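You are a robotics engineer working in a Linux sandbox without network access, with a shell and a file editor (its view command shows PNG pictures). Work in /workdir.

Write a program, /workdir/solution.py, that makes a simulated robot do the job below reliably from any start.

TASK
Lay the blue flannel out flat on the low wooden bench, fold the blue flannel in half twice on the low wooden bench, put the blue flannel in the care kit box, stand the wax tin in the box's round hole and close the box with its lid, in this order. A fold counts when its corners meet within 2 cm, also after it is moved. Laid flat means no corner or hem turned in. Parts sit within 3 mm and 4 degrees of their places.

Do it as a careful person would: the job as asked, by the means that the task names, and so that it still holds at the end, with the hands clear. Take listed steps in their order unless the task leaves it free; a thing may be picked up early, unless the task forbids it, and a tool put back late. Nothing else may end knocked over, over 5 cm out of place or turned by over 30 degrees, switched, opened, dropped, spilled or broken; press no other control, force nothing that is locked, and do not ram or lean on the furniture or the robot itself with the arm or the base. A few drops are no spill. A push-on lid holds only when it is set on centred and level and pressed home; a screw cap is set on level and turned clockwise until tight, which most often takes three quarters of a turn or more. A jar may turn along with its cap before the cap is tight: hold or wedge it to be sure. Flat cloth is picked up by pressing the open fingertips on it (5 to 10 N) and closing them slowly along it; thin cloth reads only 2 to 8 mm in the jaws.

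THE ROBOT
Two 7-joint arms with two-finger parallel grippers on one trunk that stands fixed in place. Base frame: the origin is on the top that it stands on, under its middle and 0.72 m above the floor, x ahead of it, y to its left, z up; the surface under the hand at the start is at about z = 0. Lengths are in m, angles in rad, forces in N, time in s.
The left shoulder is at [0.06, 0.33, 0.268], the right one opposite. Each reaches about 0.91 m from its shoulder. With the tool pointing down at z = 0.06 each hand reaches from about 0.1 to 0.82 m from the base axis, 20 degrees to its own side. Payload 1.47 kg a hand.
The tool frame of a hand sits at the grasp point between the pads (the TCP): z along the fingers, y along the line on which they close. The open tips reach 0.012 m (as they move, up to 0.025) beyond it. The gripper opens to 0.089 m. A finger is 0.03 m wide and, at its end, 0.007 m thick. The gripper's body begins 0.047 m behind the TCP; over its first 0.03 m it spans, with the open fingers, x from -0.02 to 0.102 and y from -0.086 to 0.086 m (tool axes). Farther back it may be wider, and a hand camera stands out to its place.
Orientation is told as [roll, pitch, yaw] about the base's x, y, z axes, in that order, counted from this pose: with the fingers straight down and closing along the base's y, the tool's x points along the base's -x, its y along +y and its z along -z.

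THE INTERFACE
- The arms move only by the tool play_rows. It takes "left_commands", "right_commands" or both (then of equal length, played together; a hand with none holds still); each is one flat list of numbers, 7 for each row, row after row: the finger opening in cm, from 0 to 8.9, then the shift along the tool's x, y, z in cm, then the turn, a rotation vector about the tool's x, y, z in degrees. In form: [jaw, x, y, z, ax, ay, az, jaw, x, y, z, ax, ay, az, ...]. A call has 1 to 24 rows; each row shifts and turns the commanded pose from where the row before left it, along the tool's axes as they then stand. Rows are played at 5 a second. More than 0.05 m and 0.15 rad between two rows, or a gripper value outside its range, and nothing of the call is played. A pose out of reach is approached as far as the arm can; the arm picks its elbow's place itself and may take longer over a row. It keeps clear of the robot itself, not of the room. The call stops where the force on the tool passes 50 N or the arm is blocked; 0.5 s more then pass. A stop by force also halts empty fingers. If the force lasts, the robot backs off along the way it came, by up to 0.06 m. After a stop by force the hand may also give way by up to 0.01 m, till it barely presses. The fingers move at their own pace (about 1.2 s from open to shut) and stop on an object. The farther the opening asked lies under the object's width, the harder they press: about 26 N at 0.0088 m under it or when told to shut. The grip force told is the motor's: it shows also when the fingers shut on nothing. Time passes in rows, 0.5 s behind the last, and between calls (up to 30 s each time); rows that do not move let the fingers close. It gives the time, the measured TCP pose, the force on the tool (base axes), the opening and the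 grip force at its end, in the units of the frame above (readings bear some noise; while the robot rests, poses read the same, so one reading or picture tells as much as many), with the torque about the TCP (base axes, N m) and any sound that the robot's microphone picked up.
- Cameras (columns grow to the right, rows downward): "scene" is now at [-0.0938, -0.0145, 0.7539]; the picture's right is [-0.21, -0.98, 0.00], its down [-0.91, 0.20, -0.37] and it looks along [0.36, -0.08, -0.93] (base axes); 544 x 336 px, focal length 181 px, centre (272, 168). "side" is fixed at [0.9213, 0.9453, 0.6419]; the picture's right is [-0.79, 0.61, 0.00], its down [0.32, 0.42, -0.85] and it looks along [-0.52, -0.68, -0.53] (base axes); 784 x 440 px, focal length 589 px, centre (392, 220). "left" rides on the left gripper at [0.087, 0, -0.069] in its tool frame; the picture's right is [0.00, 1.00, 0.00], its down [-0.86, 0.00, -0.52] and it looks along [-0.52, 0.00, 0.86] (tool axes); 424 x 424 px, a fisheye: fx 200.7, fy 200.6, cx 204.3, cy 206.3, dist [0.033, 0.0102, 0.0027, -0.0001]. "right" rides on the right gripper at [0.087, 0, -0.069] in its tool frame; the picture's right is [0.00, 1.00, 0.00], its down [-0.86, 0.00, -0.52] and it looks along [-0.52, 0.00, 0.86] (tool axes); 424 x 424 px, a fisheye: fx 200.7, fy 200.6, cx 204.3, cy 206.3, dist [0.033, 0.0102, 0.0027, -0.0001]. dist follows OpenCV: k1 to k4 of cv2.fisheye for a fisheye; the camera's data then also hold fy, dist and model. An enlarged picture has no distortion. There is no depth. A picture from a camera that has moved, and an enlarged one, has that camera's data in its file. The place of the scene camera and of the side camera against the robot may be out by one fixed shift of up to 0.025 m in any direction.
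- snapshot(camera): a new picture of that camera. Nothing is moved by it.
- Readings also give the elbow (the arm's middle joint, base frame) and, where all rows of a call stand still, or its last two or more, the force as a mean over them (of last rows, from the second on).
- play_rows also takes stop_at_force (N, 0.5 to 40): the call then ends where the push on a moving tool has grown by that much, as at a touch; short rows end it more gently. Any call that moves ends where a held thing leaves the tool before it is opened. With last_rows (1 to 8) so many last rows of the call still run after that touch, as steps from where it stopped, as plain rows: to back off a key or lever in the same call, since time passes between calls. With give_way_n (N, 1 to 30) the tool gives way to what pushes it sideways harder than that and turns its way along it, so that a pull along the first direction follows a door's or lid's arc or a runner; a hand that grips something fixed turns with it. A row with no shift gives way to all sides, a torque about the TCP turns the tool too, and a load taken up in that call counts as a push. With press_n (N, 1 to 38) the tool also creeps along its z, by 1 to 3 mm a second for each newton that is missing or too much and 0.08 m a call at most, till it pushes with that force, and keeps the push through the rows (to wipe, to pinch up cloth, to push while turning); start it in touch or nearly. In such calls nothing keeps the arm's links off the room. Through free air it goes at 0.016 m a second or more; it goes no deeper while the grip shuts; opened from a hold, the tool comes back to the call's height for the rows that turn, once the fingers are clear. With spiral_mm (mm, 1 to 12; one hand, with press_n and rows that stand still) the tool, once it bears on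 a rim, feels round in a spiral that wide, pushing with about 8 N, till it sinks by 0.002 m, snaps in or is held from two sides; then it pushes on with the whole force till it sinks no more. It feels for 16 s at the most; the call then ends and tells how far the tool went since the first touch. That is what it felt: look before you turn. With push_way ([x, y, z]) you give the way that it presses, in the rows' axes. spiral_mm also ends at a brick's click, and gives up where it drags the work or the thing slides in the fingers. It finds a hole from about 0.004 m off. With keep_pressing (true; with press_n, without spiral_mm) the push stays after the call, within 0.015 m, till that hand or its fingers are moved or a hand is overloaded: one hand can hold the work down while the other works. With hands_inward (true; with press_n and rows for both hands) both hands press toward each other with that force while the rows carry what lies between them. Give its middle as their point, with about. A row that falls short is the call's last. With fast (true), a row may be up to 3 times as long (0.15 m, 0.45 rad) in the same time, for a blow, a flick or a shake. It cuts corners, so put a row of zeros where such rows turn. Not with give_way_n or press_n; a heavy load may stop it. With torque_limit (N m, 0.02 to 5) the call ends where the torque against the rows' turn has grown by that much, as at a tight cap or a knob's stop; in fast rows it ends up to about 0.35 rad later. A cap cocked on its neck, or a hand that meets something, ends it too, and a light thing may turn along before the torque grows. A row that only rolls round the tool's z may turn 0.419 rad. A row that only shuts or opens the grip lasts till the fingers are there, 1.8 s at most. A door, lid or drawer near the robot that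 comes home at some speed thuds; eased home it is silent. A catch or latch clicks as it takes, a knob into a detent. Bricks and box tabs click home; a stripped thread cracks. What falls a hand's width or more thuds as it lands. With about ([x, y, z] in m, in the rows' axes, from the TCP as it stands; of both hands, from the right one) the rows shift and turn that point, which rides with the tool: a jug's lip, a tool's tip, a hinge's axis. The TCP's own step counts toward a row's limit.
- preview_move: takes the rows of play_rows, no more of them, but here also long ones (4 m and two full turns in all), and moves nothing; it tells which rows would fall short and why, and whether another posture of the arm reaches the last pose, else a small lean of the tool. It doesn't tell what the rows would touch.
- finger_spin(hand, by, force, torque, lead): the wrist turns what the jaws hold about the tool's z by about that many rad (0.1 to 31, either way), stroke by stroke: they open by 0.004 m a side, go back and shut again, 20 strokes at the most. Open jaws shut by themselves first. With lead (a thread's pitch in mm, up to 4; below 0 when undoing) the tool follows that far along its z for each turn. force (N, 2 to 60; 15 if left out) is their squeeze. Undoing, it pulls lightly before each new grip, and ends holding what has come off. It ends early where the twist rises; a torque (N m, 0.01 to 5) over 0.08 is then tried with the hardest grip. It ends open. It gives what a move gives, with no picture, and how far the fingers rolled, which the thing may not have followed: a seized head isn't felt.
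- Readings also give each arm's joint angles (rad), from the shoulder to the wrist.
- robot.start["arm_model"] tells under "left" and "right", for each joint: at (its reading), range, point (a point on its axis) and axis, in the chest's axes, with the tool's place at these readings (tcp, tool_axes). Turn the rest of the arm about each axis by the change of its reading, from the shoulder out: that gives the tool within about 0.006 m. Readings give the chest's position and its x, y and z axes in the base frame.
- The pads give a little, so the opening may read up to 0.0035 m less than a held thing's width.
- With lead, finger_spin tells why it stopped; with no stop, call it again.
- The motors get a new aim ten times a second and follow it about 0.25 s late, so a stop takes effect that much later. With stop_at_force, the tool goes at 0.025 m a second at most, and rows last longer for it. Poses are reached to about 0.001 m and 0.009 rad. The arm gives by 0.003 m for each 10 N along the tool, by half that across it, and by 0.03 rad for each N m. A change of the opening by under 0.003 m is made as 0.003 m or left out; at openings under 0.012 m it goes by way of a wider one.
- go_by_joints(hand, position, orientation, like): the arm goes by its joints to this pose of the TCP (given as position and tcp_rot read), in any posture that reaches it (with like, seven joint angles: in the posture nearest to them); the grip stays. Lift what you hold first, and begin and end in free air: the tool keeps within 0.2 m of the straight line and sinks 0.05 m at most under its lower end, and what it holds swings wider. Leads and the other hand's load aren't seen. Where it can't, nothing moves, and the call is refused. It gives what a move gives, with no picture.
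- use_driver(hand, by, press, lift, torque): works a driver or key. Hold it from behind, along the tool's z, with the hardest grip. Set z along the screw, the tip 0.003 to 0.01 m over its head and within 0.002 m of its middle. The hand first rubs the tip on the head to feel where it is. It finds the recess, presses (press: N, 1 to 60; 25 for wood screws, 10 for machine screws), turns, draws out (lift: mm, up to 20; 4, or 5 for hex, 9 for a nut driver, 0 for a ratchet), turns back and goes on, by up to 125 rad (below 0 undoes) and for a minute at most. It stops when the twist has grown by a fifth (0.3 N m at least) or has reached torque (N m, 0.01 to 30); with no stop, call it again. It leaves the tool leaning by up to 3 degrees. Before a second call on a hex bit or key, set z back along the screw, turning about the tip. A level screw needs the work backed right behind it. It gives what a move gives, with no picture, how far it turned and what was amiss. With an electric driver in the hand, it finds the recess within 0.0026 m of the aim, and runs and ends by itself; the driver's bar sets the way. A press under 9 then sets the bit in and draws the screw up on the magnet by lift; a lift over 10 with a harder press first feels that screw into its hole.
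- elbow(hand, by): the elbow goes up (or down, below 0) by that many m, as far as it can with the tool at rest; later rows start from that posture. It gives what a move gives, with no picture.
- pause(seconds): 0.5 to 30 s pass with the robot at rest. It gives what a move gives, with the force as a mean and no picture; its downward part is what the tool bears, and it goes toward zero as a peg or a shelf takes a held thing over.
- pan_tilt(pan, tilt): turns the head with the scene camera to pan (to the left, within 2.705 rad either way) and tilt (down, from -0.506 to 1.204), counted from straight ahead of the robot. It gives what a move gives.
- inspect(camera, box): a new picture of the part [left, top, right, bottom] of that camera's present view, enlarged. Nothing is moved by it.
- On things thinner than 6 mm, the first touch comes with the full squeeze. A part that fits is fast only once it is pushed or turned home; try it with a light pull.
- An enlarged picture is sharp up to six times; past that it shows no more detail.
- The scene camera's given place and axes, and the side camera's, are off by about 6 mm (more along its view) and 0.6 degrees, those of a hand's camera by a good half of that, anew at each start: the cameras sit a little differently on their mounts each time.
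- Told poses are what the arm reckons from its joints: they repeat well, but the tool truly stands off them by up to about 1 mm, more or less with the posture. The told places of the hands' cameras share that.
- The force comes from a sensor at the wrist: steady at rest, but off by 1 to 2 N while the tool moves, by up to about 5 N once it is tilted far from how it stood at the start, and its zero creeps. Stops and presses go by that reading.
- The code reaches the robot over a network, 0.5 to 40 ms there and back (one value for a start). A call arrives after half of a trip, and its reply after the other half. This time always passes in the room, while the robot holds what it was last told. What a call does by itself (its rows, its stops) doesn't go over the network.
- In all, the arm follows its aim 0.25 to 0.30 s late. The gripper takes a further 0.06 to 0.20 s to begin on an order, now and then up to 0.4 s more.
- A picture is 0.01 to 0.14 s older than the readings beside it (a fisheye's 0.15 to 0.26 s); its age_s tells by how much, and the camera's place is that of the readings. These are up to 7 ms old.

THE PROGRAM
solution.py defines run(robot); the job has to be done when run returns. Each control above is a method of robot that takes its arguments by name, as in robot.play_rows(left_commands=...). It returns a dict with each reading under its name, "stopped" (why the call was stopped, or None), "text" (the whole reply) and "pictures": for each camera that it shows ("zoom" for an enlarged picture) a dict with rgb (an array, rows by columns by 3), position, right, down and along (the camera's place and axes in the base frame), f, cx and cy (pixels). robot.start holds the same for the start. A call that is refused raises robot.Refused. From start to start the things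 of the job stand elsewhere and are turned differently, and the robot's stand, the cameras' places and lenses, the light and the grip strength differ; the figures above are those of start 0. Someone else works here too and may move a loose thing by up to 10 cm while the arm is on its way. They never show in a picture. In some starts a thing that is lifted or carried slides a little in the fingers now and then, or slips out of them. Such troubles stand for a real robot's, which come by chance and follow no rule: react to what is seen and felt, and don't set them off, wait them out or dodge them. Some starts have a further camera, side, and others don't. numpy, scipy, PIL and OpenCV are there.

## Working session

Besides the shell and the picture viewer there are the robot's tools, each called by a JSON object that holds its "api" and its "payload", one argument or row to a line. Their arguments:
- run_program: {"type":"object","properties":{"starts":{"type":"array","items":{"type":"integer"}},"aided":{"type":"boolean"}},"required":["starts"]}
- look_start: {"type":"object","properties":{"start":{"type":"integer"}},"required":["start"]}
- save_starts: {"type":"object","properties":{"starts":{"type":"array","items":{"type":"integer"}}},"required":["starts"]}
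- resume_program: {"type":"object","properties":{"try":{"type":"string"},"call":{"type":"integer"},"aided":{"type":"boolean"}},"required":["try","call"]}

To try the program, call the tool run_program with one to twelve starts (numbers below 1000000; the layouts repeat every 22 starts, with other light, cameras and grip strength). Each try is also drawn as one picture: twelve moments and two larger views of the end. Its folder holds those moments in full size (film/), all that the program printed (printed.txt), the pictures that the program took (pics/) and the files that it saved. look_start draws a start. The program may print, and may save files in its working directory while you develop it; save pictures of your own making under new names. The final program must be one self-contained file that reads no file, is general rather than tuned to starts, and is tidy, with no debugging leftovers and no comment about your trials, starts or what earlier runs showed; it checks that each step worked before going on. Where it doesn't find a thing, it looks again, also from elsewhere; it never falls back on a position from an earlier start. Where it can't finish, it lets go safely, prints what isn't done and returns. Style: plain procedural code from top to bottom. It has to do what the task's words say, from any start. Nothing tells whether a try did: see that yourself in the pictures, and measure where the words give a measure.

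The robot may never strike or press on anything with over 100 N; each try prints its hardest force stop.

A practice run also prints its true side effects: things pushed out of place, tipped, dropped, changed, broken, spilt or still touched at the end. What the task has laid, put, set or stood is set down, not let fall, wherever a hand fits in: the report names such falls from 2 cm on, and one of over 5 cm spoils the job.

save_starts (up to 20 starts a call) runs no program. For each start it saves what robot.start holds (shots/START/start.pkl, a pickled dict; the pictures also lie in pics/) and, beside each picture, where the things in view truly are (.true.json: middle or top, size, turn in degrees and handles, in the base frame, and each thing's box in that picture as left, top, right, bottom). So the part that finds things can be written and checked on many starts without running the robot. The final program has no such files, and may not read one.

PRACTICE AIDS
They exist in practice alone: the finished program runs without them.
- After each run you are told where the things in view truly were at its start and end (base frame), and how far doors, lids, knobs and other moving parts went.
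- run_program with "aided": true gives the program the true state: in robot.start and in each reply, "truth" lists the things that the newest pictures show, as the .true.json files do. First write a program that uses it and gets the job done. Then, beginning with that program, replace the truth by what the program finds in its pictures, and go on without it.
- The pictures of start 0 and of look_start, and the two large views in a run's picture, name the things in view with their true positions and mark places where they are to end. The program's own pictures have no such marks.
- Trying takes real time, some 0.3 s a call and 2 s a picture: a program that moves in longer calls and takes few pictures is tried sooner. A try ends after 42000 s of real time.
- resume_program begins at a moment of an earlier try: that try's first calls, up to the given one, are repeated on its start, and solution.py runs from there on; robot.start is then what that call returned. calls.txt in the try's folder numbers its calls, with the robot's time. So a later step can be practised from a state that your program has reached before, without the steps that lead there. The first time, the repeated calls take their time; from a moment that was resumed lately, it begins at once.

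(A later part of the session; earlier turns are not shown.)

```bash
cd /workdir && cat src/head.py src/devlog.py src/motion.py src/plan.py
```

```text
from itertools import combinations, permutations, product

import cv2
import numpy as np
from scipy.ndimage import gaussian_filter1d, map_coordinates, maximum_filter1d
from scipy.optimize import least_squares
from scipy.spatial.transform import Rotation as Rot

HALF_PX = 0.5
HANDS = ("left", "right")
SHOULDER = {"left": np.array([0.06, 0.33]), "right": np.array([0.06, -0.33])}
FINGERS_DOWN = np.diag([-1.0, 1.0, -1.0])
TIP = 0.025                      # the shut fingertips lie this far beyond the TCP
OPEN = 0.089
SIDE = 0.295                     # of the square flannel
ABSENT = 9.0                     # the height, in a plan, of a hand that is not there yet
CREASE = SIDE / 4 - 0.008        # from the middle of a fold to the fingertips that lay its crease down

ROBOT = {}                       # the robot and its newest readings
JAW = {"left": OPEN, "right": OPEN}
AT = {}                          # where the things were last seen


class Trouble(Exception):
    """A step that could not be finished."""

import pickle, time, traceback
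np.set_printoptions(precision=4, suppress=True, linewidth=200)
EVENTS = []
TAG = [""]
SIDECAM = {}
T0 = time.time()

def log(*a):
    with open("log.txt", "a") as f:
        print(f"[{ROBOT.get('clock', 0):6.1f} {time.time() - T0:5.0f}]", *a, file=f)

def note_picture(pic):
    EVENTS.append({"tag": TAG[0], "camera": pic["camera"], "position": pic["position"], "cx": pic["cx"], "clock": ROBOT["clock"], "truth": ROBOT.get("truth"),
                   "mount": {k: v.copy() for k, v in MOUNT.items()}, "pose": {h: measured(h) for h in HANDS}})
    pickle.dump(EVENTS, open("events.pkl", "wb"))

def truth(name):
    for e in [ROBOT] + EVENTS[::-1] + [ROBOT["robot"].start]:
        for t in e.get("truth") or []:
            if t["name"] == name:
                return t

def show(tag, *hands):
    for h in hands or HANDS:
        log(tag, h, measured(h), "F", ROBOT[h + "_wrist_force"], "w", ROBOT[h + "_grip_width"], ROBOT[h + "_grasp_force"], "q", ROBOT[h + "_joint angles"])

def spy(tag, point, size=0.2):
    start = SIDECAM or ROBOT["robot"].start["pictures"]
    if "side" not in start:
        return
    TAG[0] = tag
    pic = start["side"]
    u, v = project(pic, point)
    r = size * pic["f"] / np.linalg.norm(point - pic["position"])
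    box = np.clip([u - r, v - r * 0.56, u + r, v + r * 0.56], 0, [784, 440, 784, 440])
    if box[2] - box[0] > 20 and box[3] - box[1] > 10:
        picture("side", box)
    t = truth("blue flannel")
    log(tag, "true", t["own_corners"], t["top_z"], t["lies_open"])

STAT = []
V = {}

def check(name, place, share):
    t = truth({"box": "care kit box", "lid": "maple box lid", "tin": "red wax tin"}[name])
    if t:
        log("check", name, TAG[0], "share %.2f" % share, "err mm", ((place[:2] - t["centre"][:2]) * 1000).round(1), "deg", np.degrees(wrap(place[2] - np.radians(t["yaw"]), np.pi)).round(1) * (name != "tin"),
            "z", place[3].round(4), place[4:], "true", t["centre"], t["tilt"])

def cloth_stat(shown, view):
    t = truth("blue flannel")
    text = "\n %.0fs s%s a%.2f" % (ROBOT["clock"], shown, view["area"] / SIDE**2)
    if t:
        oc = np.array(t["own_corners"])
        d = np.sort(np.linalg.norm(oc[:, None] - oc[None], axis=-1)[np.triu_indices(4, 1)])
        log("seen", shown, "true", t["own_corners"], t["lies_open"], t["top_z"])
        d = (d * 1000).round().astype(int)
        text += " %s o%.2f z%.0f" % (d[-1:] if d[-1] < 120 else d[:2] if d[1] < 120 else d[:4], t["lies_open"], t["top_z"] * 1000)
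    STAT.append(text + ":")

def note_bite(hands):
    for hand in hands:
        show("bite", hand)
    STAT.append("/".join("%s%.1f" % (hand[0], width(hand) * 1000) for hand in hands))

def corner_name(point):
    t = truth("blue flannel")
    if not t:
        return "?"
    d = np.linalg.norm(np.array(t["own_corners"])[:, :2] - point, axis=1)
    return str(d.argmin()) if d.min() < 0.012 else "x"

def note_corners(corners):
    log("corners", [(corner_name(c["point"]), c["point"], round(c["doubt"], 1)) for c in corners])

def note_pair(corners, first, held):
    STAT.append("pair(%s)" % " ".join(h[0] + corner_name(corners[h]["point"]) + "*" * (h == first) for h in HANDS) + "drag%.0f" % (1000 * np.linalg.norm(held[:2] - corners[first]["grip"][:2])))

def note_trouble(trouble):
    log(traceback.format_exc())
    STAT.append("!! " + str(trouble).replace("the commanded pose", "|").split("|")[0][:90])

def note_call(name):
    if name not in ("snapshot", "inspect"):
        with open("moves.txt", "a") as f:
            print("%.1f" % ROBOT["clock"], name, *[x for h in HANDS for x in (h[0], measured(h)[:4].round(3), np.round(ROBOT[h + "_joint angles"], 2), ROBOT[h + "_grip_width"], ROBOT[h + "_grasp_force"])], file=f)

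def note_gather(grips, hem_hand=None):
    TAG[0] = "gathered"
    for hand in HANDS:
        show("gathered", hand); log("torque", ROBOT[hand + "_torque"])
    picture(hem_hand or "left", (130, 200, 290, 360))
    t = truth("blue flannel")
    if t:
        a, b = grips["left"][:2], grips["right"][:2]
        oc = np.array(t["own_corners"])
        STAT.append("sym" + ",".join("%.0f" % (1000 * v) for v in cross(unit(a - b), oc[:, :2] - a)))

# ---------------------------------------------------------------- moving
# A pose is [x, y, z, yaw, lean x, lean y, opening]: the place of the shut fingertips, the unwrapped turn about the
# vertical, a lean as a level rotation vector, and the finger opening.

STILL = np.array([0.003, 0.003, 0.003, 0.02, 0.02, 0.02])


def call(name, **arguments):
    try:
        reply = getattr(ROBOT["robot"], name)(**arguments)
    except ROBOT["robot"].Refused as refusal:
        raise Trouble("refused: %s" % refusal)
    ROBOT.update(reply)
    note_call(name)
    return reply


def other(hand):
    return HANDS[hand == "left"]


def heading(angle):
    return np.stack([np.cos(angle), np.sin(angle)], -1)


def angle_of(v):
    return np.arctan2(v[..., 1], v[..., 0])


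def wrap(angle, period=2 * np.pi):
    return (angle + period / 2) % period - period / 2


def left_of(v):
    return np.stack([-v[..., 1], v[..., 0]], -1)


def pose(xy, z, yaw, jaw, toward=(0.0, 0.0)):
    """toward: the level direction that the wrist leans to, as long as the lean in rad."""
    xy, toward = np.asarray(xy, float), np.asarray(toward)
    return np.stack(np.broadcast_arrays(xy[..., 0], xy[..., 1], z, yaw, -toward[..., 1], toward[..., 0], jaw), -1)


def toward_of(p):
    return -left_of(p[..., 4:6])


def tool_axes(p):
    return (Rot.from_rotvec([p[4], p[5], 0]) * Rot.from_euler("z", p[3])).as_matrix() @ FINGERS_DOWN


def pose_of(tip, axes, about, jaw):
    """The pose of fingertips with these tool axes, its yaw within half a turn of about."""
    lean = np.cross([0, 0, 1.0], -axes[:, 2])
    lean = unit(lean) * np.arctan2(np.linalg.norm(lean), -axes[2, 2])
    upright = Rot.from_rotvec(-lean).as_matrix() @ axes @ FINGERS_DOWN
    return np.r_[tip, about + wrap(angle_of(upright[:2, 0]) - about), lean[:2], jaw]


def measured(hand):
    axes = Rot.from_euler("xyz", ROBOT[hand + "_tcp_rot"]).as_matrix() @ FINGERS_DOWN
    tip = np.array(ROBOT[hand + "_position"]) + TIP * axes[:, 2]
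    wrist = ROBOT[hand + "_joint angles"][6] * (1 if hand == "left" else -1)
    return pose_of(tip, axes, angle_of(tip[:2] - SHOULDER[hand]) - np.pi + wrist, JAW[hand])


def width(hand):
    return ROBOT[hand + "_grip_width"]


def holds(hand):
    return JAW[hand] == 0 and width(hand) > 0.0008


def must(stopped):
    if stopped:
        raise Trouble(stopped)


def changed(p, xy=None, z=None, yaw=None, jaw=None, toward=None):
    return pose(p[:2] if xy is None else xy, p[2] if z is None else z, p[3] if yaw is None else yaw,
                p[6] if jaw is None else jaw, toward_of(p) if toward is None else toward)


def play(tracks, **options):
    """Plays rows of poses, one list for each hand that moves."""
    rows = {}
    for hand, track in tracks.items():
        track = [measured(hand)] + list(track)
        axes = [tool_axes(p) for p in track]
        tcp = [p[:3] - TIP * a[:, 2] for p, a in zip(track, axes)]
        rows[hand] = [[np.clip(track[k + 1][6], 0, OPEN) * 100, *(axes[k].T @ (tcp[k + 1] - tcp[k]) * 100),
                       *Rot.from_matrix(axes[k].T @ axes[k + 1]).as_rotvec(degrees=True)] for k in range(len(track) - 1)]
    for first in range(0, len(rows[hand]), 24):
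        part = {hand: np.round(r[first:first + 24], 4) for hand, r in rows.items()}
        reply = call("play_rows", **{hand + "_commands": r.ravel().tolist() for hand, r in part.items()}, **options)
        JAW.update({hand: r[-1, 0] / 100 for hand, r in part.items()})
        if reply["stopped"]:
            log("stopped", reply["stopped"])
            return reply["stopped"]
    for hand, track in tracks.items():
        if np.linalg.norm((measured(hand) - track[-1])[:3]) > 0.012 and "press_n" not in options:
            log("fell short", hand, track[-1], reply["text"])
            return "the %s hand fell short" % hand
    return None


def move(paths, step=0.04, turn=0.13, jaw_step=1.0, rest=0, **options):
    """Moves one hand or both through the given poses in straight lines; tells why it was stopped, if it was."""
    paths = {hand: np.vstack([measured(hand), path]) for hand, path in paths.items()}
    tracks = {hand: [] for hand in paths}
    steps = np.broadcast_to(step, len(next(iter(paths.values()))) - 1)
    for k, length in enumerate(steps):
        count = 1
        for path in paths.values():
            d = path[k + 1] - path[k]
            count = max(count, np.linalg.norm(d[:3]) / length, np.linalg.norm(d[3:6]) / turn, abs(d[6]) / jaw_step)
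        count = int(np.ceil(count - 1e-6))
        for hand, path in paths.items():
            tracks[hand] += list(np.linspace(path[k], path[k + 1], count + 1)[1:])
    return play({hand: track + track[-1:] * rest for hand, track in tracks.items()}, **options)


def segment_gap(a, b, c, d):
    """Distance between the segments ab and cd; below zero where they cross."""
    def to_segment(p, s, t):
        along = np.clip(((p - s) * (t - s)).sum(-1) / (((t - s) ** 2).sum(-1) + 1e-12), 0, 1)
        return np.linalg.norm(p - s - along[..., None] * (t - s), axis=-1)
    gap = np.minimum(np.minimum(to_segment(a, c, d), to_segment(b, c, d)), np.minimum(to_segment(c, a, b), to_segment(d, a, b)))
    crossing = (cross(b - a, c - a) * cross(b - a, d - a) < 0) & (cross(d - c, a - c) * cross(d - c, b - c) < 0)
    return np.where(crossing, -gap, gap)


def reach_room(hand, xy, leaning=0.0):
    """How far inside its working range a hand is at this place: upright, or reaching that much farther by leaning."""
    out = np.linalg.norm(xy - SHOULDER[hand], axis=-1)
    return np.min([0.71 + leaning - out, out - 0.25, np.linalg.norm(xy - SHOULDER[other(hand)], axis=-1) - 0.19, np.linalg.norm(xy, axis=-1) - 0.16], 0)


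def pair_room(left, right):
    apart = segment_gap(SHOULDER["left"], left, SHOULDER["right"], right) - 0.10
    return np.minimum(np.minimum(reach_room("left", left), reach_room("right", right)), apart)


def hand_balls(hand, p):
    """Balls that enclose a hand and its forearm: centres and radii."""
    linkage = 0.025 + p[6] / 2
    local = np.array([[0, 0, -0.015, 0.02], [0, linkage, -0.06, 0.02], [0, -linkage, -0.06, 0.02], [0, 0.02, -0.1, 0.04],
                      [0, -0.02, -0.1, 0.04], [0, 0.02, -0.14, 0.04], [0, -0.02, -0.14, 0.04], [0, 0, -0.2, 0.047], [0, 0, -0.26, 0.05],
                      [0.094, 0, -0.11, 0.025], [0.06, 0, -0.135, 0.015], [-0.036, 0, -0.125, 0.023]])
    centres = p[:3] + local[:, :3] @ tool_axes(p).T
    back = np.r_[SHOULDER[hand], 0.55] - centres[8]
    forearm = centres[8] + np.outer([0.076, 0.15, 0.22, 0.29], unit(back))
    return np.vstack([centres, forearm]), np.r_[local[:, 3], [0.058] * 4]


def hands_gap(left, right):
    (a, ra), (b, rb) = hand_balls("left", left), hand_balls("right", right)
    return (np.linalg.norm(a[:, None] - b[None], axis=-1) - ra[:, None] - rb[None]).min()


def way_gap(left, right):
    """The least gap between the hands along two paths that are followed together."""
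    return min(hands_gap(a, b) for k in range(len(left) - 1)
               for a, b in zip(np.linspace(left[k], left[k + 1], 9), np.linspace(right[k], right[k + 1], 9)))


def wrist_turn(hand, p):
    """About how far the last joint is turned from its middle in a pose."""
    out = p[..., :2] - SHOULDER[hand]
    return p[..., 3] - angle_of(out) + np.pi - 1.6 * cross(out, toward_of(p)) / np.linalg.norm(out, axis=-1)


def wrist_room(hand, path):
    """How far the wrist stays from the ends of its turn along a path."""
    return 3.05 - np.abs(wrist_turn(hand, np.asarray(path))).max()


def leaned(hand, p):
    """The pose with the wrist leaned toward the shoulder as far as the reach asks."""
    out = p[:2] - SHOULDER[hand]
    short = np.linalg.norm(out) - (0.056 + np.sqrt(0.649**2 - (p[2] + 0.004) ** 2))
    return p if short <= 0 else changed(p, toward=-unit(out) * min(short / 0.24, 0.6))


def within_reach(hand, p):
    wrist = p[:3] - 0.325 * tool_axes(p)[:, 2]
    return np.hypot(np.linalg.norm(wrist[:2] - SHOULDER[hand]) - 0.076, wrist[2] - 0.321) < 0.645


def turned(path, by):
    return np.asarray(path) + [0, 0, 0, by, 0, 0, 0]


def best_turn(hand, path, period=np.pi):
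    """The path with the hand turned by whole periods so that the wrist has room and least to turn."""
    now = measured(hand)[3]
    choices = [turned(path, k * period) for k in range(-8, 9)]
    return min(choices, key=lambda c: abs(np.atleast_2d(c)[0, 3] - now) - 30 * min(wrist_room(hand, c) - 0.4, 0))


def best_turns(paths):
    """As best_turn for two hands, which also have to keep clear of each other; None where they can't. A hand that holds
    something stays turned as it is."""
    choices = {hand: [c for c in (turned(paths[hand], k * np.pi) for k in ([0] if holds(hand) else range(-5, 6))) if wrist_room(hand, c) > 0.1]
               for hand in HANDS}
    best, least = None, np.inf
    for left, right in product(choices["left"], choices["right"]):
        gap = way_gap(left, right)
        cost = -300 * min(gap - 0.025, 0) + sum(abs(c[0, 3] - measured(hand)[3]) - 20 * min(wrist_room(hand, c) - 0.4, 0)
                                                for hand, c in zip(HANDS, (left, right)))
        if gap > 0.004 and cost < least:
            best, least = {"left": left, "right": right}, cost
    return best


def within_turn(hand, xy, yaw):
    toward = angle_of(xy - SHOULDER[hand])
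    return np.clip(yaw, toward - 5.6, toward - 0.65)


def parked(hand):
    xy, now = SHOULDER[hand] + 0.33 * heading(-0.6 if hand == "right" else 0.45), measured(hand)
    return pose(xy, 0.2, within_turn(hand, xy, now[3]), now[6])


def arc(hand, start, end):
    """About the poses that a hand passes when its joints turn evenly from one pose to the other."""
    path, out = np.linspace(start, end, 12), np.array([start[:2], end[:2]]) - SHOULDER[hand]
    path[:, :2] = SHOULDER[hand] + np.linspace(*np.linalg.norm(out, axis=1), 12)[:, None] * heading(np.linspace(*angle_of(out), 12))
    return path


def go(hand, p):
    """Brings a hand to a pose by its joints, with the elbow above the line from the shoulder to the hand."""
    if (np.abs(p - measured(hand))[:6] < STILL).all() and abs(ROBOT[hand + "_joint angles"][2]) < 0.2:
        return
    axes, out, sign = tool_axes(p), angle_of(p[:2] - SHOULDER[hand]), -1 if hand == "left" else 1
    try:
        stopped = call("go_by_joints", hand=hand, position=(p[:3] - TIP * axes[:, 2]).tolist(),
                       orientation=Rot.from_matrix(axes @ FINGERS_DOWN).as_euler("xyz").tolist(),
                       like=[sign * out, 0.1, 0, 2.1, 0, 0.9, sign * (out - p[3] - np.pi)])["stopped"]
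    except Trouble as refusal:
        log("refused", hand, p, refusal)
        STAT.append("refused")
        stopped = move({hand: arc(hand, measured(hand), changed(p, jaw=JAW[hand]))[1:]})
    if stopped:
        raise Trouble("the %s hand was stopped on its way: %s" % (hand, stopped))


def route_gap(route):
    """The least gap between the hands when they go to these poses one after the other."""
    at, least = {hand: measured(hand) for hand in HANDS}, np.inf
    for hand, goal in route:
        for at[hand] in arc(hand, at[hand], goal)[1:]:
            least = min(least, hands_gap(at["left"], at["right"]))
    return least


def travel(goals):
    """Brings hands to new poses, well above the bench and clear of each other. An empty hand that has no goal steps aside."""
    goals = {**{hand: parked(hand) for hand in HANDS if not holds(hand)}, **goals}
    legs, aside = list(goals.items()), [(hand, parked(hand)) for hand in goals]
    routes = [before + after for before in ([], aside[:1], aside[1:], aside, aside[::-1]) for after in (legs, legs[::-1])]
    now = {hand: measured(hand) for hand in HANDS}
    last = hands_gap(*({**now, **goals}[hand] for hand in HANDS))
    route = max(routes, key=lambda route: min(route_gap(route), 0.03, last - 0.002))
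    if route_gap(route) < min(0.0, hands_gap(now["left"], now["right"]) - 0.002):
        raise Trouble("the hands would meet")
    for hand, goal in route:
        go(hand, goal)


def picture(camera, box=None):
    reply = call("snapshot", camera=camera) if box is None else call("inspect", camera=camera, box=[int(v) for v in box])
    pic = dict(reply["pictures"][camera if box is None else "zoom"], camera=camera)
    note_picture(pic)
    return pic


def enlarged(pic, points):
    """A new, enlarged picture of the part of a camera's present view that holds these points."""
    uv = project(pic, points)
    size = np.clip(np.ptp(uv, axis=0).max(), 72, 420)
    corner = np.clip((uv.min(0) + uv.max(0) - size) / 2, 0, 423 - size)
    return picture(pic["camera"], [*corner, *(corner.astype(int) + int(size))])


def look_pose(hand, xy, height, yaw, ahead=None, aside=0.0):
    """The pose that holds the hand's camera at this height with the place that far ahead of it and to its left, or as near
    to that as the robot's own body allows."""
    ahead = 0.13 * height if ahead is None else ahead
    xy = xy + (0.087 - ahead) * heading(yaw) - aside * left_of(heading(yaw))
    for post, least in ((np.zeros(2), 0.17), (SHOULDER[other(hand)], 0.23), (SHOULDER[hand], 0.25)):
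        xy = post + unit(xy - post) * max(np.linalg.norm(xy - post), least)
    return leaned(hand, pose(xy, height - 0.094, within_turn(hand, xy, yaw), OPEN))


def look_from(hand, p):
    travel({hand: p})
    play({hand: [changed(measured(hand), jaw=OPEN)]})
    return picture(hand)


def look_down(xy, height, yaw=None, **offsets):
    """A picture from the left hand above a place."""
    xy = np.asarray(xy, float)[:2]
    yaw = within_turn("left", xy, measured("left")[3] if yaw is None else yaw)
    return look_from("left", look_pose("left", xy, height, yaw, **offsets))

# ---------------------------------------------------------------- where to work

def rectangle(centre, yaw, size):
    """Corners, counter-clockwise."""
    a, b = heading(yaw) * size[0] / 2, left_of(heading(yaw)) * size[1] / 2
    return np.asarray(centre)[..., None, :2] + np.stack([a + b, b - a, -a - b, a - b], -2)


def outside(shape, other):
    """How far the points of other lie beyond the best-parting edge of a convex, counter-clockwise shape."""
    edges = np.roll(shape, -1, -2) - shape
    edges = edges / np.linalg.norm(edges, axis=-1, keepdims=True)
    return cross(other[..., None, :, :] - shape[..., :, None, :], edges[..., :, None, :]).min(-1).max(-1)


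def inside(shape, other):
    """How far all points of other lie within a convex, counter-clockwise shape."""
    edges = np.roll(shape, -1, 0) - shape
    return (cross(edges[:, None], other[..., None, :, :] - shape[:, None]) / np.linalg.norm(edges, axis=1)[:, None]).min((-2, -1))


def shapes_gap(a, b):
    return np.maximum(outside(a, b), outside(b, a))


def footprint(name):
    return rectangle(AT[name], AT[name][2], BOX)


def things():
    """The outlines of all that stands on the bench but the flannel."""
    return [footprint("box"), footprint("lid"), rectangle(AT["tin"], 0, (2 * TIN_RADIUS,) * 2), rectangle((0, 0), 0, (0.18, 0.12)),
            *(rectangle(SHOULDER[hand], 0, (0.13, 0.13)) for hand in HANDS)]


def clearance(shapes):
    """How far convex shapes stay from the things on the bench, and inside the part of it that those things mark out."""
    bench = cv2.convexHull(np.vstack(things()).astype(np.float32))[:, 0].astype(float)
    return np.min([0.02 + inside(bench, shapes)] + [shapes_gap(shapes, thing) for thing in things()], 0)


def finger_room(p):
    """The gap between the fingers of a hand that stands on the bench and the things on it."""
    return min(shapes_gap(rectangle(p, p[3], (0.03, p[6] + 0.02)), thing) for thing in things())


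def point_gaps(points, shape):
    """How far each point lies outside a convex, counter-clockwise shape."""
    return outside(shape, points[..., None, :])


def places(yaws):
    """A grid of places in front of the robot, each with all these directions."""
    x, y, yaw = (g.ravel() for g in np.meshgrid(np.arange(0.24, 0.56, 0.01), np.arange(-0.3, 0.31, 0.01), yaws))
    return np.stack([x, y], 1), heading(yaw)


def work_place(trailing):
    """Where to lay the flannel: its middle and the direction from the right hand to the left. trailing is +1 where the
    flannel is to lie to the left of that direction, else -1."""
    centre, along = places(np.radians(np.arange(0, 181, 7.5)))
    across = along * SIDE / 2
    ahead = left_of(across)
    front, rear = (1.3, 1.0) if trailing > 0 else (1.0, 1.3)
    room = clearance(centre[:, None] + np.stack([across + front * ahead, front * ahead - across, -across - rear * ahead, across - rear * ahead], 1))
    back = trailing * ahead
    arms = np.min([pair_room(centre + 0.9 * across + k * back, centre - 0.9 * across + k * back) for k in (1.5, -0.9)], 0)
    for hand, sign in zip(HANDS, (1, -1)):
        arms = np.minimum(arms, 0.665 - np.linalg.norm(centre + 0.9 * sign * across + 1.5 * back - SHOULDER[hand], axis=1))
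    best = (np.minimum(room, arms + 0.015) + 0.1 * np.minimum(arms, 0.05) + 0.1 * np.minimum(room, 0.05)).argmax()
    log("work place", centre[best], along[best], "room", room[best], "arms", arms[best])
    return centre[best], along[best]


def drag_end(hand, anchor, start):
    """Where a hand can drag the flannel to, away from the anchor, so that it trails over free bench within the other hand's reach."""
    way = heading(np.radians(np.arange(0, 360, 5)))
    end, tail, side = anchor + 0.37 * way, anchor + 0.1 * way, 0.07 * left_of(way)
    room = clearance(np.stack([end + side, tail + side, tail - side, end - side], 1))
    arms = pair_room(end, tail) if hand == "left" else pair_room(tail, end)
    best = (np.minimum(np.minimum(room, arms), 0.03) - 0.05 * np.linalg.norm(end - start, axis=1)).argmax()
    log("drag end", hand, anchor, end[best], room[best], arms[best])
    return end[best]


def spun(vectors, turn):
    vectors = np.asarray(vectors)
    return vectors[..., :1] * heading(turn) + vectors[..., 1:] * left_of(heading(turn))


def arm_room(paths, period):
    """The room for both arms and wrists along paths, given by stop and by choice. The hands may be turned by whole periods."""
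    rooms = [pair_room(*(paths[hand][..., :2] + 0.3 * toward_of(paths[hand]) for hand in HANDS)).min(0)]
    for hand, path in paths.items():
        turns = wrist_turn(hand, path)
        rooms.append(0.12 * (2.85 - np.ptp(turns, axis=0) / 2 - np.abs(wrap((turns.max(0) + turns.min(0)) / 2, period))))
    return np.min(rooms, 0)


def side_by_side(ends, across):
    """The grips for the second fold, at the two long edges of the doubled flannel. The hands turn their cameras away from
    each other and lean outward, so that the pads' outer corners bear on the edges."""
    return {hand: pose(ends[hand] - 0.017 * sign * across, 0.012, angle_of(-sign * across), 0.045, 0.25 * sign * across) for hand, sign in zip(HANDS, (1, -1))}


def second_room(middle, across):
    """The room for the grips of the second fold; across leads from the right hand to the left."""
    grips = side_by_side({"left": middle + SIDE / 4 * across, "right": middle - SIDE / 4 * across}, across)
    return arm_room({hand: grip[None] for hand, grip in grips.items()}, 2 * np.pi)


def before_second(middle, way):
    """How well a first fold that lies here suits the second."""
    return np.minimum(np.maximum(second_room(middle, way), second_room(middle, -way)), 0.025)


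def way_into_box():
    """The middle of the felt, and the way to it over the box's near wall."""
    forward = heading(AT["box"][2])
    return AT["box"][:2] - 0.035 * left_of(forward), forward * np.sign(forward @ AT["box"][:2])


def before_box(middle, way):
    """How well a second fold that lies here suits being drawn into the box by its crease."""
    felt, forward = way_into_box()
    return 0.15 * np.minimum(((felt - 0.17 * forward - middle) * way).sum(-1), 0.08) + 0.015 * way @ forward


def landing_place(grips, landing, outlook):
    """Where to lay a fold down: its middle, the way from there to its crease, and how far the hands turn meanwhile."""
    pivot, across = (grips["left"][:2] + grips["right"][:2]) / 2, grips["left"][:2] - grips["right"][:2]
    turns = angle_of(across) + np.radians(np.arange(-67.5, 68, 7.5))
    middle, way = places(np.r_[turns - np.pi / 2, turns + np.pi / 2])
    turn, length = wrap(angle_of(left_of(way)) - angle_of(across), np.pi), np.linalg.norm(across) + 0.03
    paths = {hand: np.array([np.broadcast_to(grip, (len(turn), 7))] + [
        pose(middle + (CREASE - behind) * way + spun(grip[:2] - pivot, turn), z, grip[3] + turn, 0, spun(toward_of(grip), turn) + tip * way)
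        for behind, z, tip in (landing[0], (-0.03, 0.01, landing[-1][2]))]) for hand, grip in grips.items()}
    rooms = np.array([clearance(rectangle(middle - 0.01 * way, angle_of(way), (0.2, length))),
                      shapes_gap(rectangle(middle + 0.1 * way, angle_of(way), (0.14, length)), footprint("box")),
                      arm_room(paths, 2 * np.pi if grips["left"][4:6].any() else np.pi)])
    best = (2 * np.minimum(rooms.min(0), 0.02) + 0.1 * np.minimum(rooms, 0.06).sum(0) + outlook(middle, way) - 0.003 * np.abs(turn)).argmax()
    log("landing", middle[best], "way %.0f turn %.0f" % (np.degrees(angle_of(way[best])), np.degrees(turn[best])), rooms[:, best], outlook(middle[best], way[best]).round(3))
    return middle[best], way[best], turn[best]
```

```bash
cd /workdir && cat src/vis.py src/clothvis.py src/find.py
```

```text
# ---------------------------------------------------------------- cameras

MOUNT = {"left": np.zeros(6), "right": np.zeros(6)}


def frame(pic, mount=None):
    """Place and axes (columns: right, down, along) of a picture's camera, with the mount's error taken out."""
    axes = np.stack([pic["right"], pic["down"], pic["along"]], 1)
    if mount is None:
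        mount = MOUNT.get(pic.get("camera"), np.zeros(6))
    return pic["position"] + axes @ mount[:3], axes @ Rot.from_rotvec(mount[3:]).as_matrix()


def bend(pic, t):
    k = pic["dist"]
    return t * (1 + k[0] * t**2 + k[1] * t**4 + k[2] * t**6 + k[3] * t**8)


def project(pic, points, mount=None):
    eye, axes = frame(pic, mount)
    d = (np.asarray(points, float) - eye) @ axes
    if pic.get("model") == "fisheye":
        r = np.hypot(d[..., 0], d[..., 1]) + 1e-12
        scale = bend(pic, np.arctan2(r, d[..., 2])) / r
    else:
        scale = 1 / np.maximum(d[..., 2], 1e-6)
    return d[..., :2] * scale[..., None] * [pic["f"], pic.get("fy", pic["f"])] + [pic["cx"] - HALF_PX, pic["cy"] - HALF_PX]


def rays(pic, pixels, mount=None):
    eye, axes = frame(pic, mount)
    xy = (np.asarray(pixels, float) - [pic["cx"] - HALF_PX, pic["cy"] - HALF_PX]) / [pic["f"], pic.get("fy", pic["f"])]
    if pic.get("model") == "fisheye":
        r = np.linalg.norm(xy, axis=-1, keepdims=True) + 1e-12
        grid = np.linspace(0, 1.5, 600)
        xy = xy / r * np.tan(np.interp(r, bend(pic, grid), grid))
    d = np.concatenate([xy, np.ones_like(xy[..., :1])], -1) @ axes.T
    return eye, d / np.linalg.norm(d, axis=-1, keepdims=True)


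def on_plane(pic, pixels, z, mount=None):
    eye, d = rays(pic, pixels, mount)
    return eye + d * ((z - eye[2]) / d[..., 2:])


def clear_view(pic, pixels):
    """Which pixels show the room, and not the gripper or the lens's rim."""
    u, v = pixels[..., 0], pixels[..., 1]
    h, w = pic["rgb"].shape[:2]
    ok = (u >= 1) & (v >= 1) & (u <= w - 2) & (v <= h - 2)
    if pic.get("model") == "fisheye":
        ok &= (np.hypot(u - pic["cx"], v - pic["cy"]) < 212) & (v < pic["cy"] + 22)
    return ok


def top_view(pic, centre, half, z, cell=0.001):
    """The picture laid on the plane at height z: image (rows along x, columns along y), valid mask, cell centres."""
    steps = (np.arange(int(round(2 * half / cell))) + 0.5) * cell - half
    x, y = np.meshgrid(centre[0] + steps, centre[1] + steps, indexing="ij")
    points = np.stack([x, y, np.full_like(x, z)], -1)
    uv = project(pic, points).astype(np.float32)
    image = cv2.remap(np.ascontiguousarray(pic["rgb"], np.float32), uv[..., 0], uv[..., 1], cv2.INTER_CUBIC)
    return np.clip(image, 0, 255), clear_view(pic, uv), points


def peak_offset(a, b, c):
    return 0.5 * (a - c) / min(a - 2 * b + c, -1e-9)


def long_edges(fine, valid):
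    """Where a band-passed view shows the outlines of things, as against the small marks of the bench."""
    strong = ((np.abs(fine) > 0.07) & valid).astype(np.uint8)
    _, labels, stats, _ = cv2.connectedComponentsWithStats(strong)
    long = np.maximum(stats[:, cv2.CC_STAT_WIDTH], stats[:, cv2.CC_STAT_HEIGHT]) > 35
    long[0] = False
    return long[labels]


def calibrate(camera, pics, centre):
    """Finds how a camera really sits on its hand, from the bench's marks as several pictures show them."""
    size, reach = 11, 15
    matches = []
    views = []
    for pic in pics:
        image, valid, points = top_view(pic, centre, 0.32, 0.0)
        grey = np.log(image.mean(2) + 8)
        fine = cv2.GaussianBlur(grey, (0, 0), 1.3) - cv2.GaussianBlur(grey, (0, 0), 6)
        valid &= np.linalg.norm(points[..., :2] - pic["position"][:2], axis=-1) < 1.3 * pic["position"][2]
        valid &= (image[..., 0] > image[..., 2]) & ~long_edges(fine, valid)
        views.append((fine, cv2.erode(valid.astype(np.uint8), np.ones((2 * size + 5,) * 2), borderValue=0)))
    for a, b in combinations(range(len(pics)), 2):
        both = views[a][1] & views[b][1] & (camera in (pics[a]["camera"], pics[b]["camera"]))
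        both[:size + reach] = both[-size - reach:] = both[:, :size + reach] = both[:, -size - reach:] = 0
        spots = cv2.goodFeaturesToTrack(views[a][0], 120, 0.001, 14, mask=both, blockSize=9)
        for j, i in ([] if spots is None else spots[:, 0].astype(int)):
            patch = views[a][0][i - size:i + size + 1, j - size:j + size + 1]
            wide = size + reach
            score = cv2.matchTemplate(views[b][0][i - wide:i + wide + 1, j - wide:j + wide + 1], patch, cv2.TM_CCOEFF_NORMED)
            m, n = np.unravel_index(score.argmax(), score.shape)
            rivals = score[np.hypot(*(np.indices(score.shape) - [[[m]], [[n]]])) > 4.5].max()
            if score[m, n] < max(0.7, rivals + 0.15) or not (0 < m < 2 * reach and 0 < n < 2 * reach):
                continue
            shift = [m - reach + peak_offset(*score[m - 1:m + 2, n]), n - reach + peak_offset(*score[m, n - 1:n + 2]), 0]
            matches.append((a, b, project(pics[a], points[i, j]), project(pics[b], points[i, j] + 0.001 * np.array(shift))))
    if len(matches) < 20:
        return False
    index = np.array([m[:2] for m in matches])
    pixels = np.array([m[2:] for m in matches])

    def misfit(mount):
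        seen = np.zeros((len(matches), 2, 2))
        for k, pic in enumerate(pics):
            seen[index == k] = on_plane(pic, pixels[index == k], 0.0, mount if pic["camera"] == camera else None)[:, :2]
        return np.r_[(seen[:, 0] - seen[:, 1]).ravel() * 1000, mount[:3] * 100, mount[3:] * 60]

    mount = np.zeros(6)
    for scale in (3.0, 1.0, 0.4):
        mount = least_squares(misfit, mount, loss="cauchy", f_scale=scale, x_scale=0.003).x
    agree = np.linalg.norm(misfit(mount)[:-6].reshape(-1, 2), axis=1) < 1.0
    log("calibration", len(matches), agree.sum(), np.median(np.abs(misfit(mount)[:-6])), mount * 1000)
    if agree.sum() < 15:
        return False
    MOUNT[camera] = mount
    return True

# ---------------------------------------------------------------- seeing the flannel

def tints(image):
    """Logarithms of green to red and of blue to green: colour, whatever the brightness."""
    image = cv2.GaussianBlur(image, (0, 0), 0.8) + 3
    return np.log(image[..., 1] / image[..., 0]), np.log(image[..., 2] / image[..., 1])


def cloth_mask(image, valid, least_blue):
    """The flannel in a top view: the bluish patch that holds the most plain blue."""
    green, blue = tints(image)
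    core = valid & (blue > 0.03) & (green + blue > 0.15) & (image[..., 2] > 25)
    loose = (valid & (blue > least_blue) & (green + blue > -0.12)).astype(np.uint8)
    count, labels = cv2.connectedComponents(cv2.morphologyEx(loose, cv2.MORPH_OPEN, np.ones((2, 2))) & loose, connectivity=4)
    votes = np.bincount(labels[core], minlength=count)
    votes[0] = 0
    if votes.max() < 300:
        return np.zeros_like(loose)
    mask = cv2.dilate((labels == votes.argmax()).astype(np.uint8), np.ones((3, 3))) & loose
    outlines = cv2.findContours(mask, cv2.RETR_EXTERNAL, cv2.CHAIN_APPROX_NONE)[0]
    return cv2.drawContours(np.zeros_like(mask), [max(outlines, key=cv2.contourArea)], -1, 1, cv2.FILLED)


def outline_of(mask, points):
    """The outline of a mask in the base frame, counter-clockwise, a point every millimetre."""
    cells = max(cv2.findContours(mask, cv2.RETR_EXTERNAL, cv2.CHAIN_APPROX_NONE)[0], key=len)[:, 0]
    line = gaussian_filter1d(points[cells[:, 1], cells[:, 0], :2], 1.0, axis=0, mode="wrap")
    if cross(line, np.roll(line, -1, 0)).sum() < 0:
        line = line[::-1]
    line = np.vstack([line, line[:1]])
    run = np.r_[0, np.cumsum(np.linalg.norm(np.diff(line, axis=0), axis=1))]
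    at = np.arange(0, run[-1], 0.001)
    return np.stack([np.interp(at, run, line[:, 0]), np.interp(at, run, line[:, 1])], 1)


def cross(a, b):
    return a[..., 0] * b[..., 1] - a[..., 1] * b[..., 0]


def unit(v):
    return np.asarray(v, float) / (np.linalg.norm(v) + 1e-12)


def fit_line(points):
    """Middle, direction (from the first point to the last) and scatter of a run of points."""
    middle = points.mean(0)
    _, spread, axes = np.linalg.svd(points - middle, full_matrices=False)
    return middle, axes[0] * np.sign(axes[0] @ (points[-1] - points[0])), spread[1] / np.sqrt(len(points))


def meet(p, d, q, e):
    return p + d * cross(q - p, e) / (cross(d, e) + 1e-12)


def cloth_view(pic, centre, half=0.3, z=0.002):
    """What one picture shows of the flannel, or None."""
    image, valid, points = top_view(pic, centre, half, z)
    least_blue = -0.13
    if "box" in AT:
        least_blue = np.where(point_gaps(points[..., :2], footprint("box")) < 0.004, 0.06, least_blue)
    mask = cloth_mask(image, valid, least_blue)
    if mask.sum() < 3000:
        return None
    outline = outline_of(mask, points)
    cells = np.round((outline - points[0, 0, :2]) / 0.001).astype(int).clip(0, len(mask) - 1)
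    rim = cv2.erode(valid.astype(np.uint8), np.ones((7, 7)), borderValue=0)[cells[:, 0], cells[:, 1]] == 0
    return {"pic": pic, "eye": frame(pic)[0], "mask": mask, "points": points, "outline": outline, "rim": rim,
            "whole": not rim.any(), "area": mask.sum() * 1e-6, "centre": points[mask > 0][:, :2].mean(0)}


def straight_run(line, k, way):
    """The outline as it leaves its point k one way: a place on it, its direction, and for how many millimetres it is straight."""
    middle, direction, _ = fit_line(line[(k + way * np.arange(3, 17)) % len(line)])
    for length in range(20, 64, 4):
        longer = fit_line(line[(k + way * np.arange(3, length + 1)) % len(line)])
        if longer[2] > 0.0006 + 4e-6 * length:
            return middle, direction, length - 4
        if length <= 32:
            middle, direction, _ = longer
    return middle, direction, 60


def tips_of(view):
    """The pointed places of the outline, each with the two hems that leave it, counter-clockwise first."""
    line = view["outline"]
    back, ahead = line - np.roll(line, 9, 0), np.roll(line, -9, 0) - line
    turn = np.arctan2(cross(back, ahead), (back * ahead).sum(1))
    tips = []
    for k in np.flatnonzero((turn > 0.65) & (turn == maximum_filter1d(turn, 17, mode="wrap")) & ~view["rim"]):
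        (p, d, run_d), (q, e, run_e) = straight_run(line, k, 1), straight_run(line, k, -1)
        point, angle = meet(p, d, q, e), np.degrees(np.arccos(np.clip(d @ e, -1, 1)))
        blunt = np.linalg.norm(point - line[k])
        doubt = max(angle - 95, 0) / 25 + 600 * min(blunt, 0.01) - min(run_d, run_e) / 60
        tips.append({"point": point if blunt < 0.008 else line[k], "hems": np.array([d, e]), "runs": (run_d, run_e), "doubt": doubt, "eye": view["eye"]})
    return tips


def crossing(eyes, points):
    """Where the rays from these eyes through these points of the bench meet, and by how much they miss each other."""
    ways = np.c_[points, np.full(len(points), 0.002)] - eyes
    ways /= np.linalg.norm(ways, axis=1)[:, None]
    across = np.eye(3) - ways[:, :, None] * ways[:, None]
    point = np.linalg.solve(across.sum(0) + np.diag([0, 0, 1e-4]), np.einsum("kij,kj->i", across, eyes))
    return point, np.linalg.norm(np.einsum("kij,kj->ki", across, point - eyes), axis=1).max()


def likely_corners(views):
    """The tips that several views show, the least doubtful first: a true corner lies on the bench, square and with straight
    hems, and the end of a fold doesn't."""
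    groups = []
    for tip in sorted((tip for view in views for tip in tips_of(view)), key=lambda tip: tip["doubt"]):
        for group in groups:
            if (np.linalg.norm(group[0]["point"] - tip["point"]) < 0.014 and unit(group[0]["hems"].sum(0)) @ unit(tip["hems"].sum(0)) > 0.7
                    and not any(np.allclose(known["eye"], tip["eye"]) for known in group)):
                group.append(tip)
                break
        else:
            groups.append([tip])
    corners = []
    for group in (group for group in groups if len(group) > 1):
        every = {key: np.array([tip[key] for tip in group]) for key in group[0]}
        point, miss = crossing(every["eye"], every["point"])
        doubt = np.median(every["doubt"]) + 250 * np.clip(point[2], 0.002, 0.014) + 500 * miss + len(views) - len(group) - 1
        corners.append({"point": point[:2], "hems": np.array([unit(hem) for hem in np.median(every["hems"], 0)]),
                        "runs": np.median(every["runs"], 0), "doubt": doubt})
    return sorted(corners, key=lambda corner: corner["doubt"])


def neighbours(corners, outline):
    """Pairs of corners that one hem may join, the likeliest first; each corner's side tells which of its hems that is."""
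    line = gaussian_filter1d(outline, 4.0, axis=0, mode="wrap")
    at = [np.linalg.norm(line - corner["point"], axis=1).argmin() for corner in corners]
    pairs = []
    for (a, start), (b, end) in permutations(zip(corners, at), 2):
        count, chord = (end - start) % len(line), b["point"] - a["point"]
        path = np.vstack([a["point"], np.roll(line, -start, 0)[:count + 1], b["point"]])
        length, apart = np.linalg.norm(np.diff(path, axis=0), axis=1).sum(), np.linalg.norm(chord)
        straight = ramp(apart, 0.22, 0.27) * ramp(np.abs(cross(unit(chord), path - a["point"])).max(), 0.035, 0.015)
        passed = sum(max(3.5 - corner["doubt"], 0) for corner, k in zip(corners, at) if 15 < (k - start) % len(line) < count - 15)
        misfit = max(length - 0.305, 0) * 60 + max(0.22 - length, 0) * 30 + max(apart - 0.3, 0) * 200
        pairs.append((a["doubt"] + b["doubt"] + misfit + passed - 3 * straight, dict(a, side=0), dict(b, side=1)))
    return sorted(pairs, key=lambda pair: pair[0])


def corners_of(view):
    """The four corners of a flannel that lies squarely, counter-clockwise, each from the two edges next to it."""
    line = view["outline"]
    rough = cv2.boxPoints(cv2.minAreaRect((line * 1000).astype(np.float32))).astype(float) / 1000
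    if cross(rough[1] - rough[0], rough[2] - rough[1]) < 0:
        rough = rough[::-1]
    corners = []
    for k in range(4):
        ways = [unit(rough[(k + 1) % 4] - rough[k]), unit(rough[k - 1] - rough[k])]
        edges = []
        for way, inward in (ways, ways[::-1]):
            along, inside = (line - rough[k]) @ way, (line - rough[k]) @ inward
            near = (along > 0.018) & (along < 0.07) & (inside < np.minimum(0.8 * along, 0.035))
            edges.append(fit_line(line[near])[:2] if near.sum() > 15 else (rough[k], way))
        point = meet(*edges[0], *edges[1])
        corners.append(point if np.linalg.norm(point - rough[k]) < 0.05 else rough[k])
    return np.array(corners)


def side_lengths(corners):
    return np.linalg.norm(np.roll(corners, -1, 0) - corners, axis=1)


def squarely(view):
    """Whether the outline has four corners and not much besides."""
    corners = corners_of(view)
    gaps = np.linalg.norm(view["outline"][:, None] - corners, axis=-1).min(0)
    return gaps.max() < 0.012 and inside(corners, view["outline"]) > -0.032


def folds_shown(view, lenient=False):
    """How many neat folds the outline tells of: 0 where the flannel lies flat, None where it is neither flat nor neatly folded."""
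    corners = corners_of(view)
    sides, share = np.sort(side_lengths(corners)), view["area"] / SIDE**2
    short, long = np.sort(cv2.minAreaRect((view["outline"] * 1000).astype(np.float32))[1]) / 1000
    gap = np.linalg.norm(view["outline"][:, None] - corners, axis=-1).min(0).max()
    log("shape", "share %.3f" % share, sides, "rect %.3f %.3f gap %.4f" % (short, long, gap))
    if share > 0.975 - 0.01 * lenient and sides[0] > 0.285 - 0.005 * lenient and gap < 0.006:
        return 0
    if 0.47 < share and short < 0.159 and 0.288 < sides[2] and long < 0.312 and gap < 0.01:
        return 1
    if 0.235 < share and long < 0.166 and gap < 0.012:
        return 2
    return None

# ---------------------------------------------------------------- looking for things

SWEEPS = ([(0.69, 0.27), (0.47, 0.05), (0.25, -0.17)], [(0.3, 0.45), (0.55, -0.05), (0.22, 0.02)])
MIDDLE = np.array([0.45, 0.05])


def sweep(k):
    """Pictures of the whole bench, from high up."""
    TAG[0] = "sweep"
    return [look_down(xy, 0.42, -2.4, ahead=0.04) for xy in SWEEPS[k % 2]]


def guess(name, pics, centre, half):
    """A thing's place in these pictures, or None. The lid may lie on the bench, on the box or against it."""
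    rough, fit, heights = {"box": (rough_box, fit_box, [RIM]), "lid": (rough_lid, fit_lid, [LID_TOP, LID_SEATED, 0.03]),
                           "tin": (rough_tin, fit_rings, [TIN_TOP, TIN_TOP + 0.01])}[name]
    best, most = None, -1.0
    for z in heights:
        place = rough(pics, centre, half, z)
        if place is not None:
            place, share = fit(pics, place)
            best, most = (place, share) if share > most else (best, most)
        if most > 0.7:
            break
    return best, most


def search(name, pics=None):
    """The rough place of a thing, wherever on the bench it is."""
    for k in range(4):
        pics = pics or sweep(k)
        if name == "flannel":
            views = [view for view in (cloth_view(pic, pic["position"], 0.45) for pic in pics) if view]
            place = max(views, key=lambda view: view["area"] * (1 + view["whole"]))["centre"] if views else None
        else:
            place = guess(name, pics, MIDDLE, 0.55)[0]
        if place is not None:
            return place
        pics = None
    raise Trouble("the %s is nowhere to be seen" % name)


def locate(name, yaw=None):
    """Measures the box, the lid or the tin from above; returns that picture."""
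    for k in range(5):
        TAG[0] = name
        pic = look_down(AT[name], 0.22 if name == "tin" else 0.33, yaw, aside=(0, 0, 0.03, -0.03, 0)[k])
        place, share = guess(name, [pic], AT[name], 0.3)
        if place is None or (k == 2 and share < 0.4):
            AT[name] = search(name)
            continue
        moved, AT[name] = np.linalg.norm(place[:2] - AT[name][:2]), place
        check(name, place, share)
        if moved < 0.03 and share > (0.5 if k < 3 else 0.25):
            return pic
    raise Trouble("could not measure the " + name)


def margin_round(outline, margin):
    out = outline - outline.mean(0)
    return np.c_[outline + margin * out / np.linalg.norm(out, axis=1)[:, None], np.zeros(len(out))]


def see_flannel(height):
    """A view of the whole flannel from above, from an enlarged picture if that shows it whole."""
    for _ in range(5):
        TAG[0] = "flannel"
        z = 0.012 if "box" in AT and point_gaps(AT["flannel"], footprint("box")) < 0 else 0.002
        view = cloth_view(look_down(AT["flannel"], height), AT["flannel"], z=z)
        if view is None:
            AT["flannel"] = search("flannel")
            continue
        AT["flannel"] = (view["outline"].min(0) + view["outline"].max(0)) / 2
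        if view["whole"]:
            TAG[0] = "zoom"
            close = cloth_view(enlarged(view["pic"], margin_round(view["outline"], 0.02)), AT["flannel"], z=z)
            return close if close and close["whole"] else view
        height = min(height + 0.06, 0.45)
    raise Trouble("could not see the whole flannel")


def circle(hand, outline, enlarge=True):
    """Plain and enlarged pictures of what lies within an outline, from up to four sides."""
    centre, radius = cv2.minEnclosingCircle(outline.astype(np.float32))
    centre, height = np.array(centre), np.clip(2 * radius + 0.05, 0.28, 0.4)
    turns = angle_of(centre - SHOULDER[hand]) - 1.0 - 0.95 * np.arange(4)
    plain, close = [], []
    for yaw, ahead, aside, higher in zip(turns, (0.07, 0.04, 0.03, 0.08), (0.06, -0.06, 0.06, -0.06), (0.04, 0, 0, 0.04)):
        p = look_pose(hand, centre, height + higher, yaw, ahead, aside)
        if holds(other(hand)) and route_gap([(hand, p)]) < 0.015:
            continue
        TAG[0] = "survey"
        plain.append(look_from(hand, p))
        TAG[0] = "close"
        if enlarge:
            close.append(enlarged(plain[-1], margin_round(outline, 0.02)))
    if not MOUNT[hand].any():
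        calibrate(hand, ROBOT["bench pictures"] + plain, centre)
        ROBOT["bench pictures"] += plain
    return plain, close


def corners_around(hand, outline):
    """The likely corners of the flannel within an outline, and the flannel's own outline."""
    plain, close = ([view for view in (cloth_view(pic, outline.mean(0), 0.32) for pic in pics) if view] for pics in circle(hand, outline))
    if not plain:
        raise Trouble("the flannel is not where it was")
    corners = likely_corners(close)
    note_corners(corners)
    return corners, max(plain, key=lambda view: view["area"] * (1 + view["whole"]))["outline"]


def find_things(pics):
    for name in ("box", "lid", "tin"):
        AT[name] = search(name, pics)
        check(name, AT[name], 1)


def survey():
    """Finds all four things, and how the left camera sits on its hand."""
    pics = sweep(0)
    learn_bench(pics)
    ROBOT["bench pictures"] = list(pics)
    AT["flannel"] = search("flannel", pics)
    for k in range(3):
        circle("left", rectangle(AT["flannel"] + 0.1 * np.sign(k) * heading(2.5 * k), 0, (0.2, 0.2)), enlarge=False)
        if MOUNT["left"].any():
            return find_things(pics)
    raise Trouble("could not find how the camera sits on the hand")
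```

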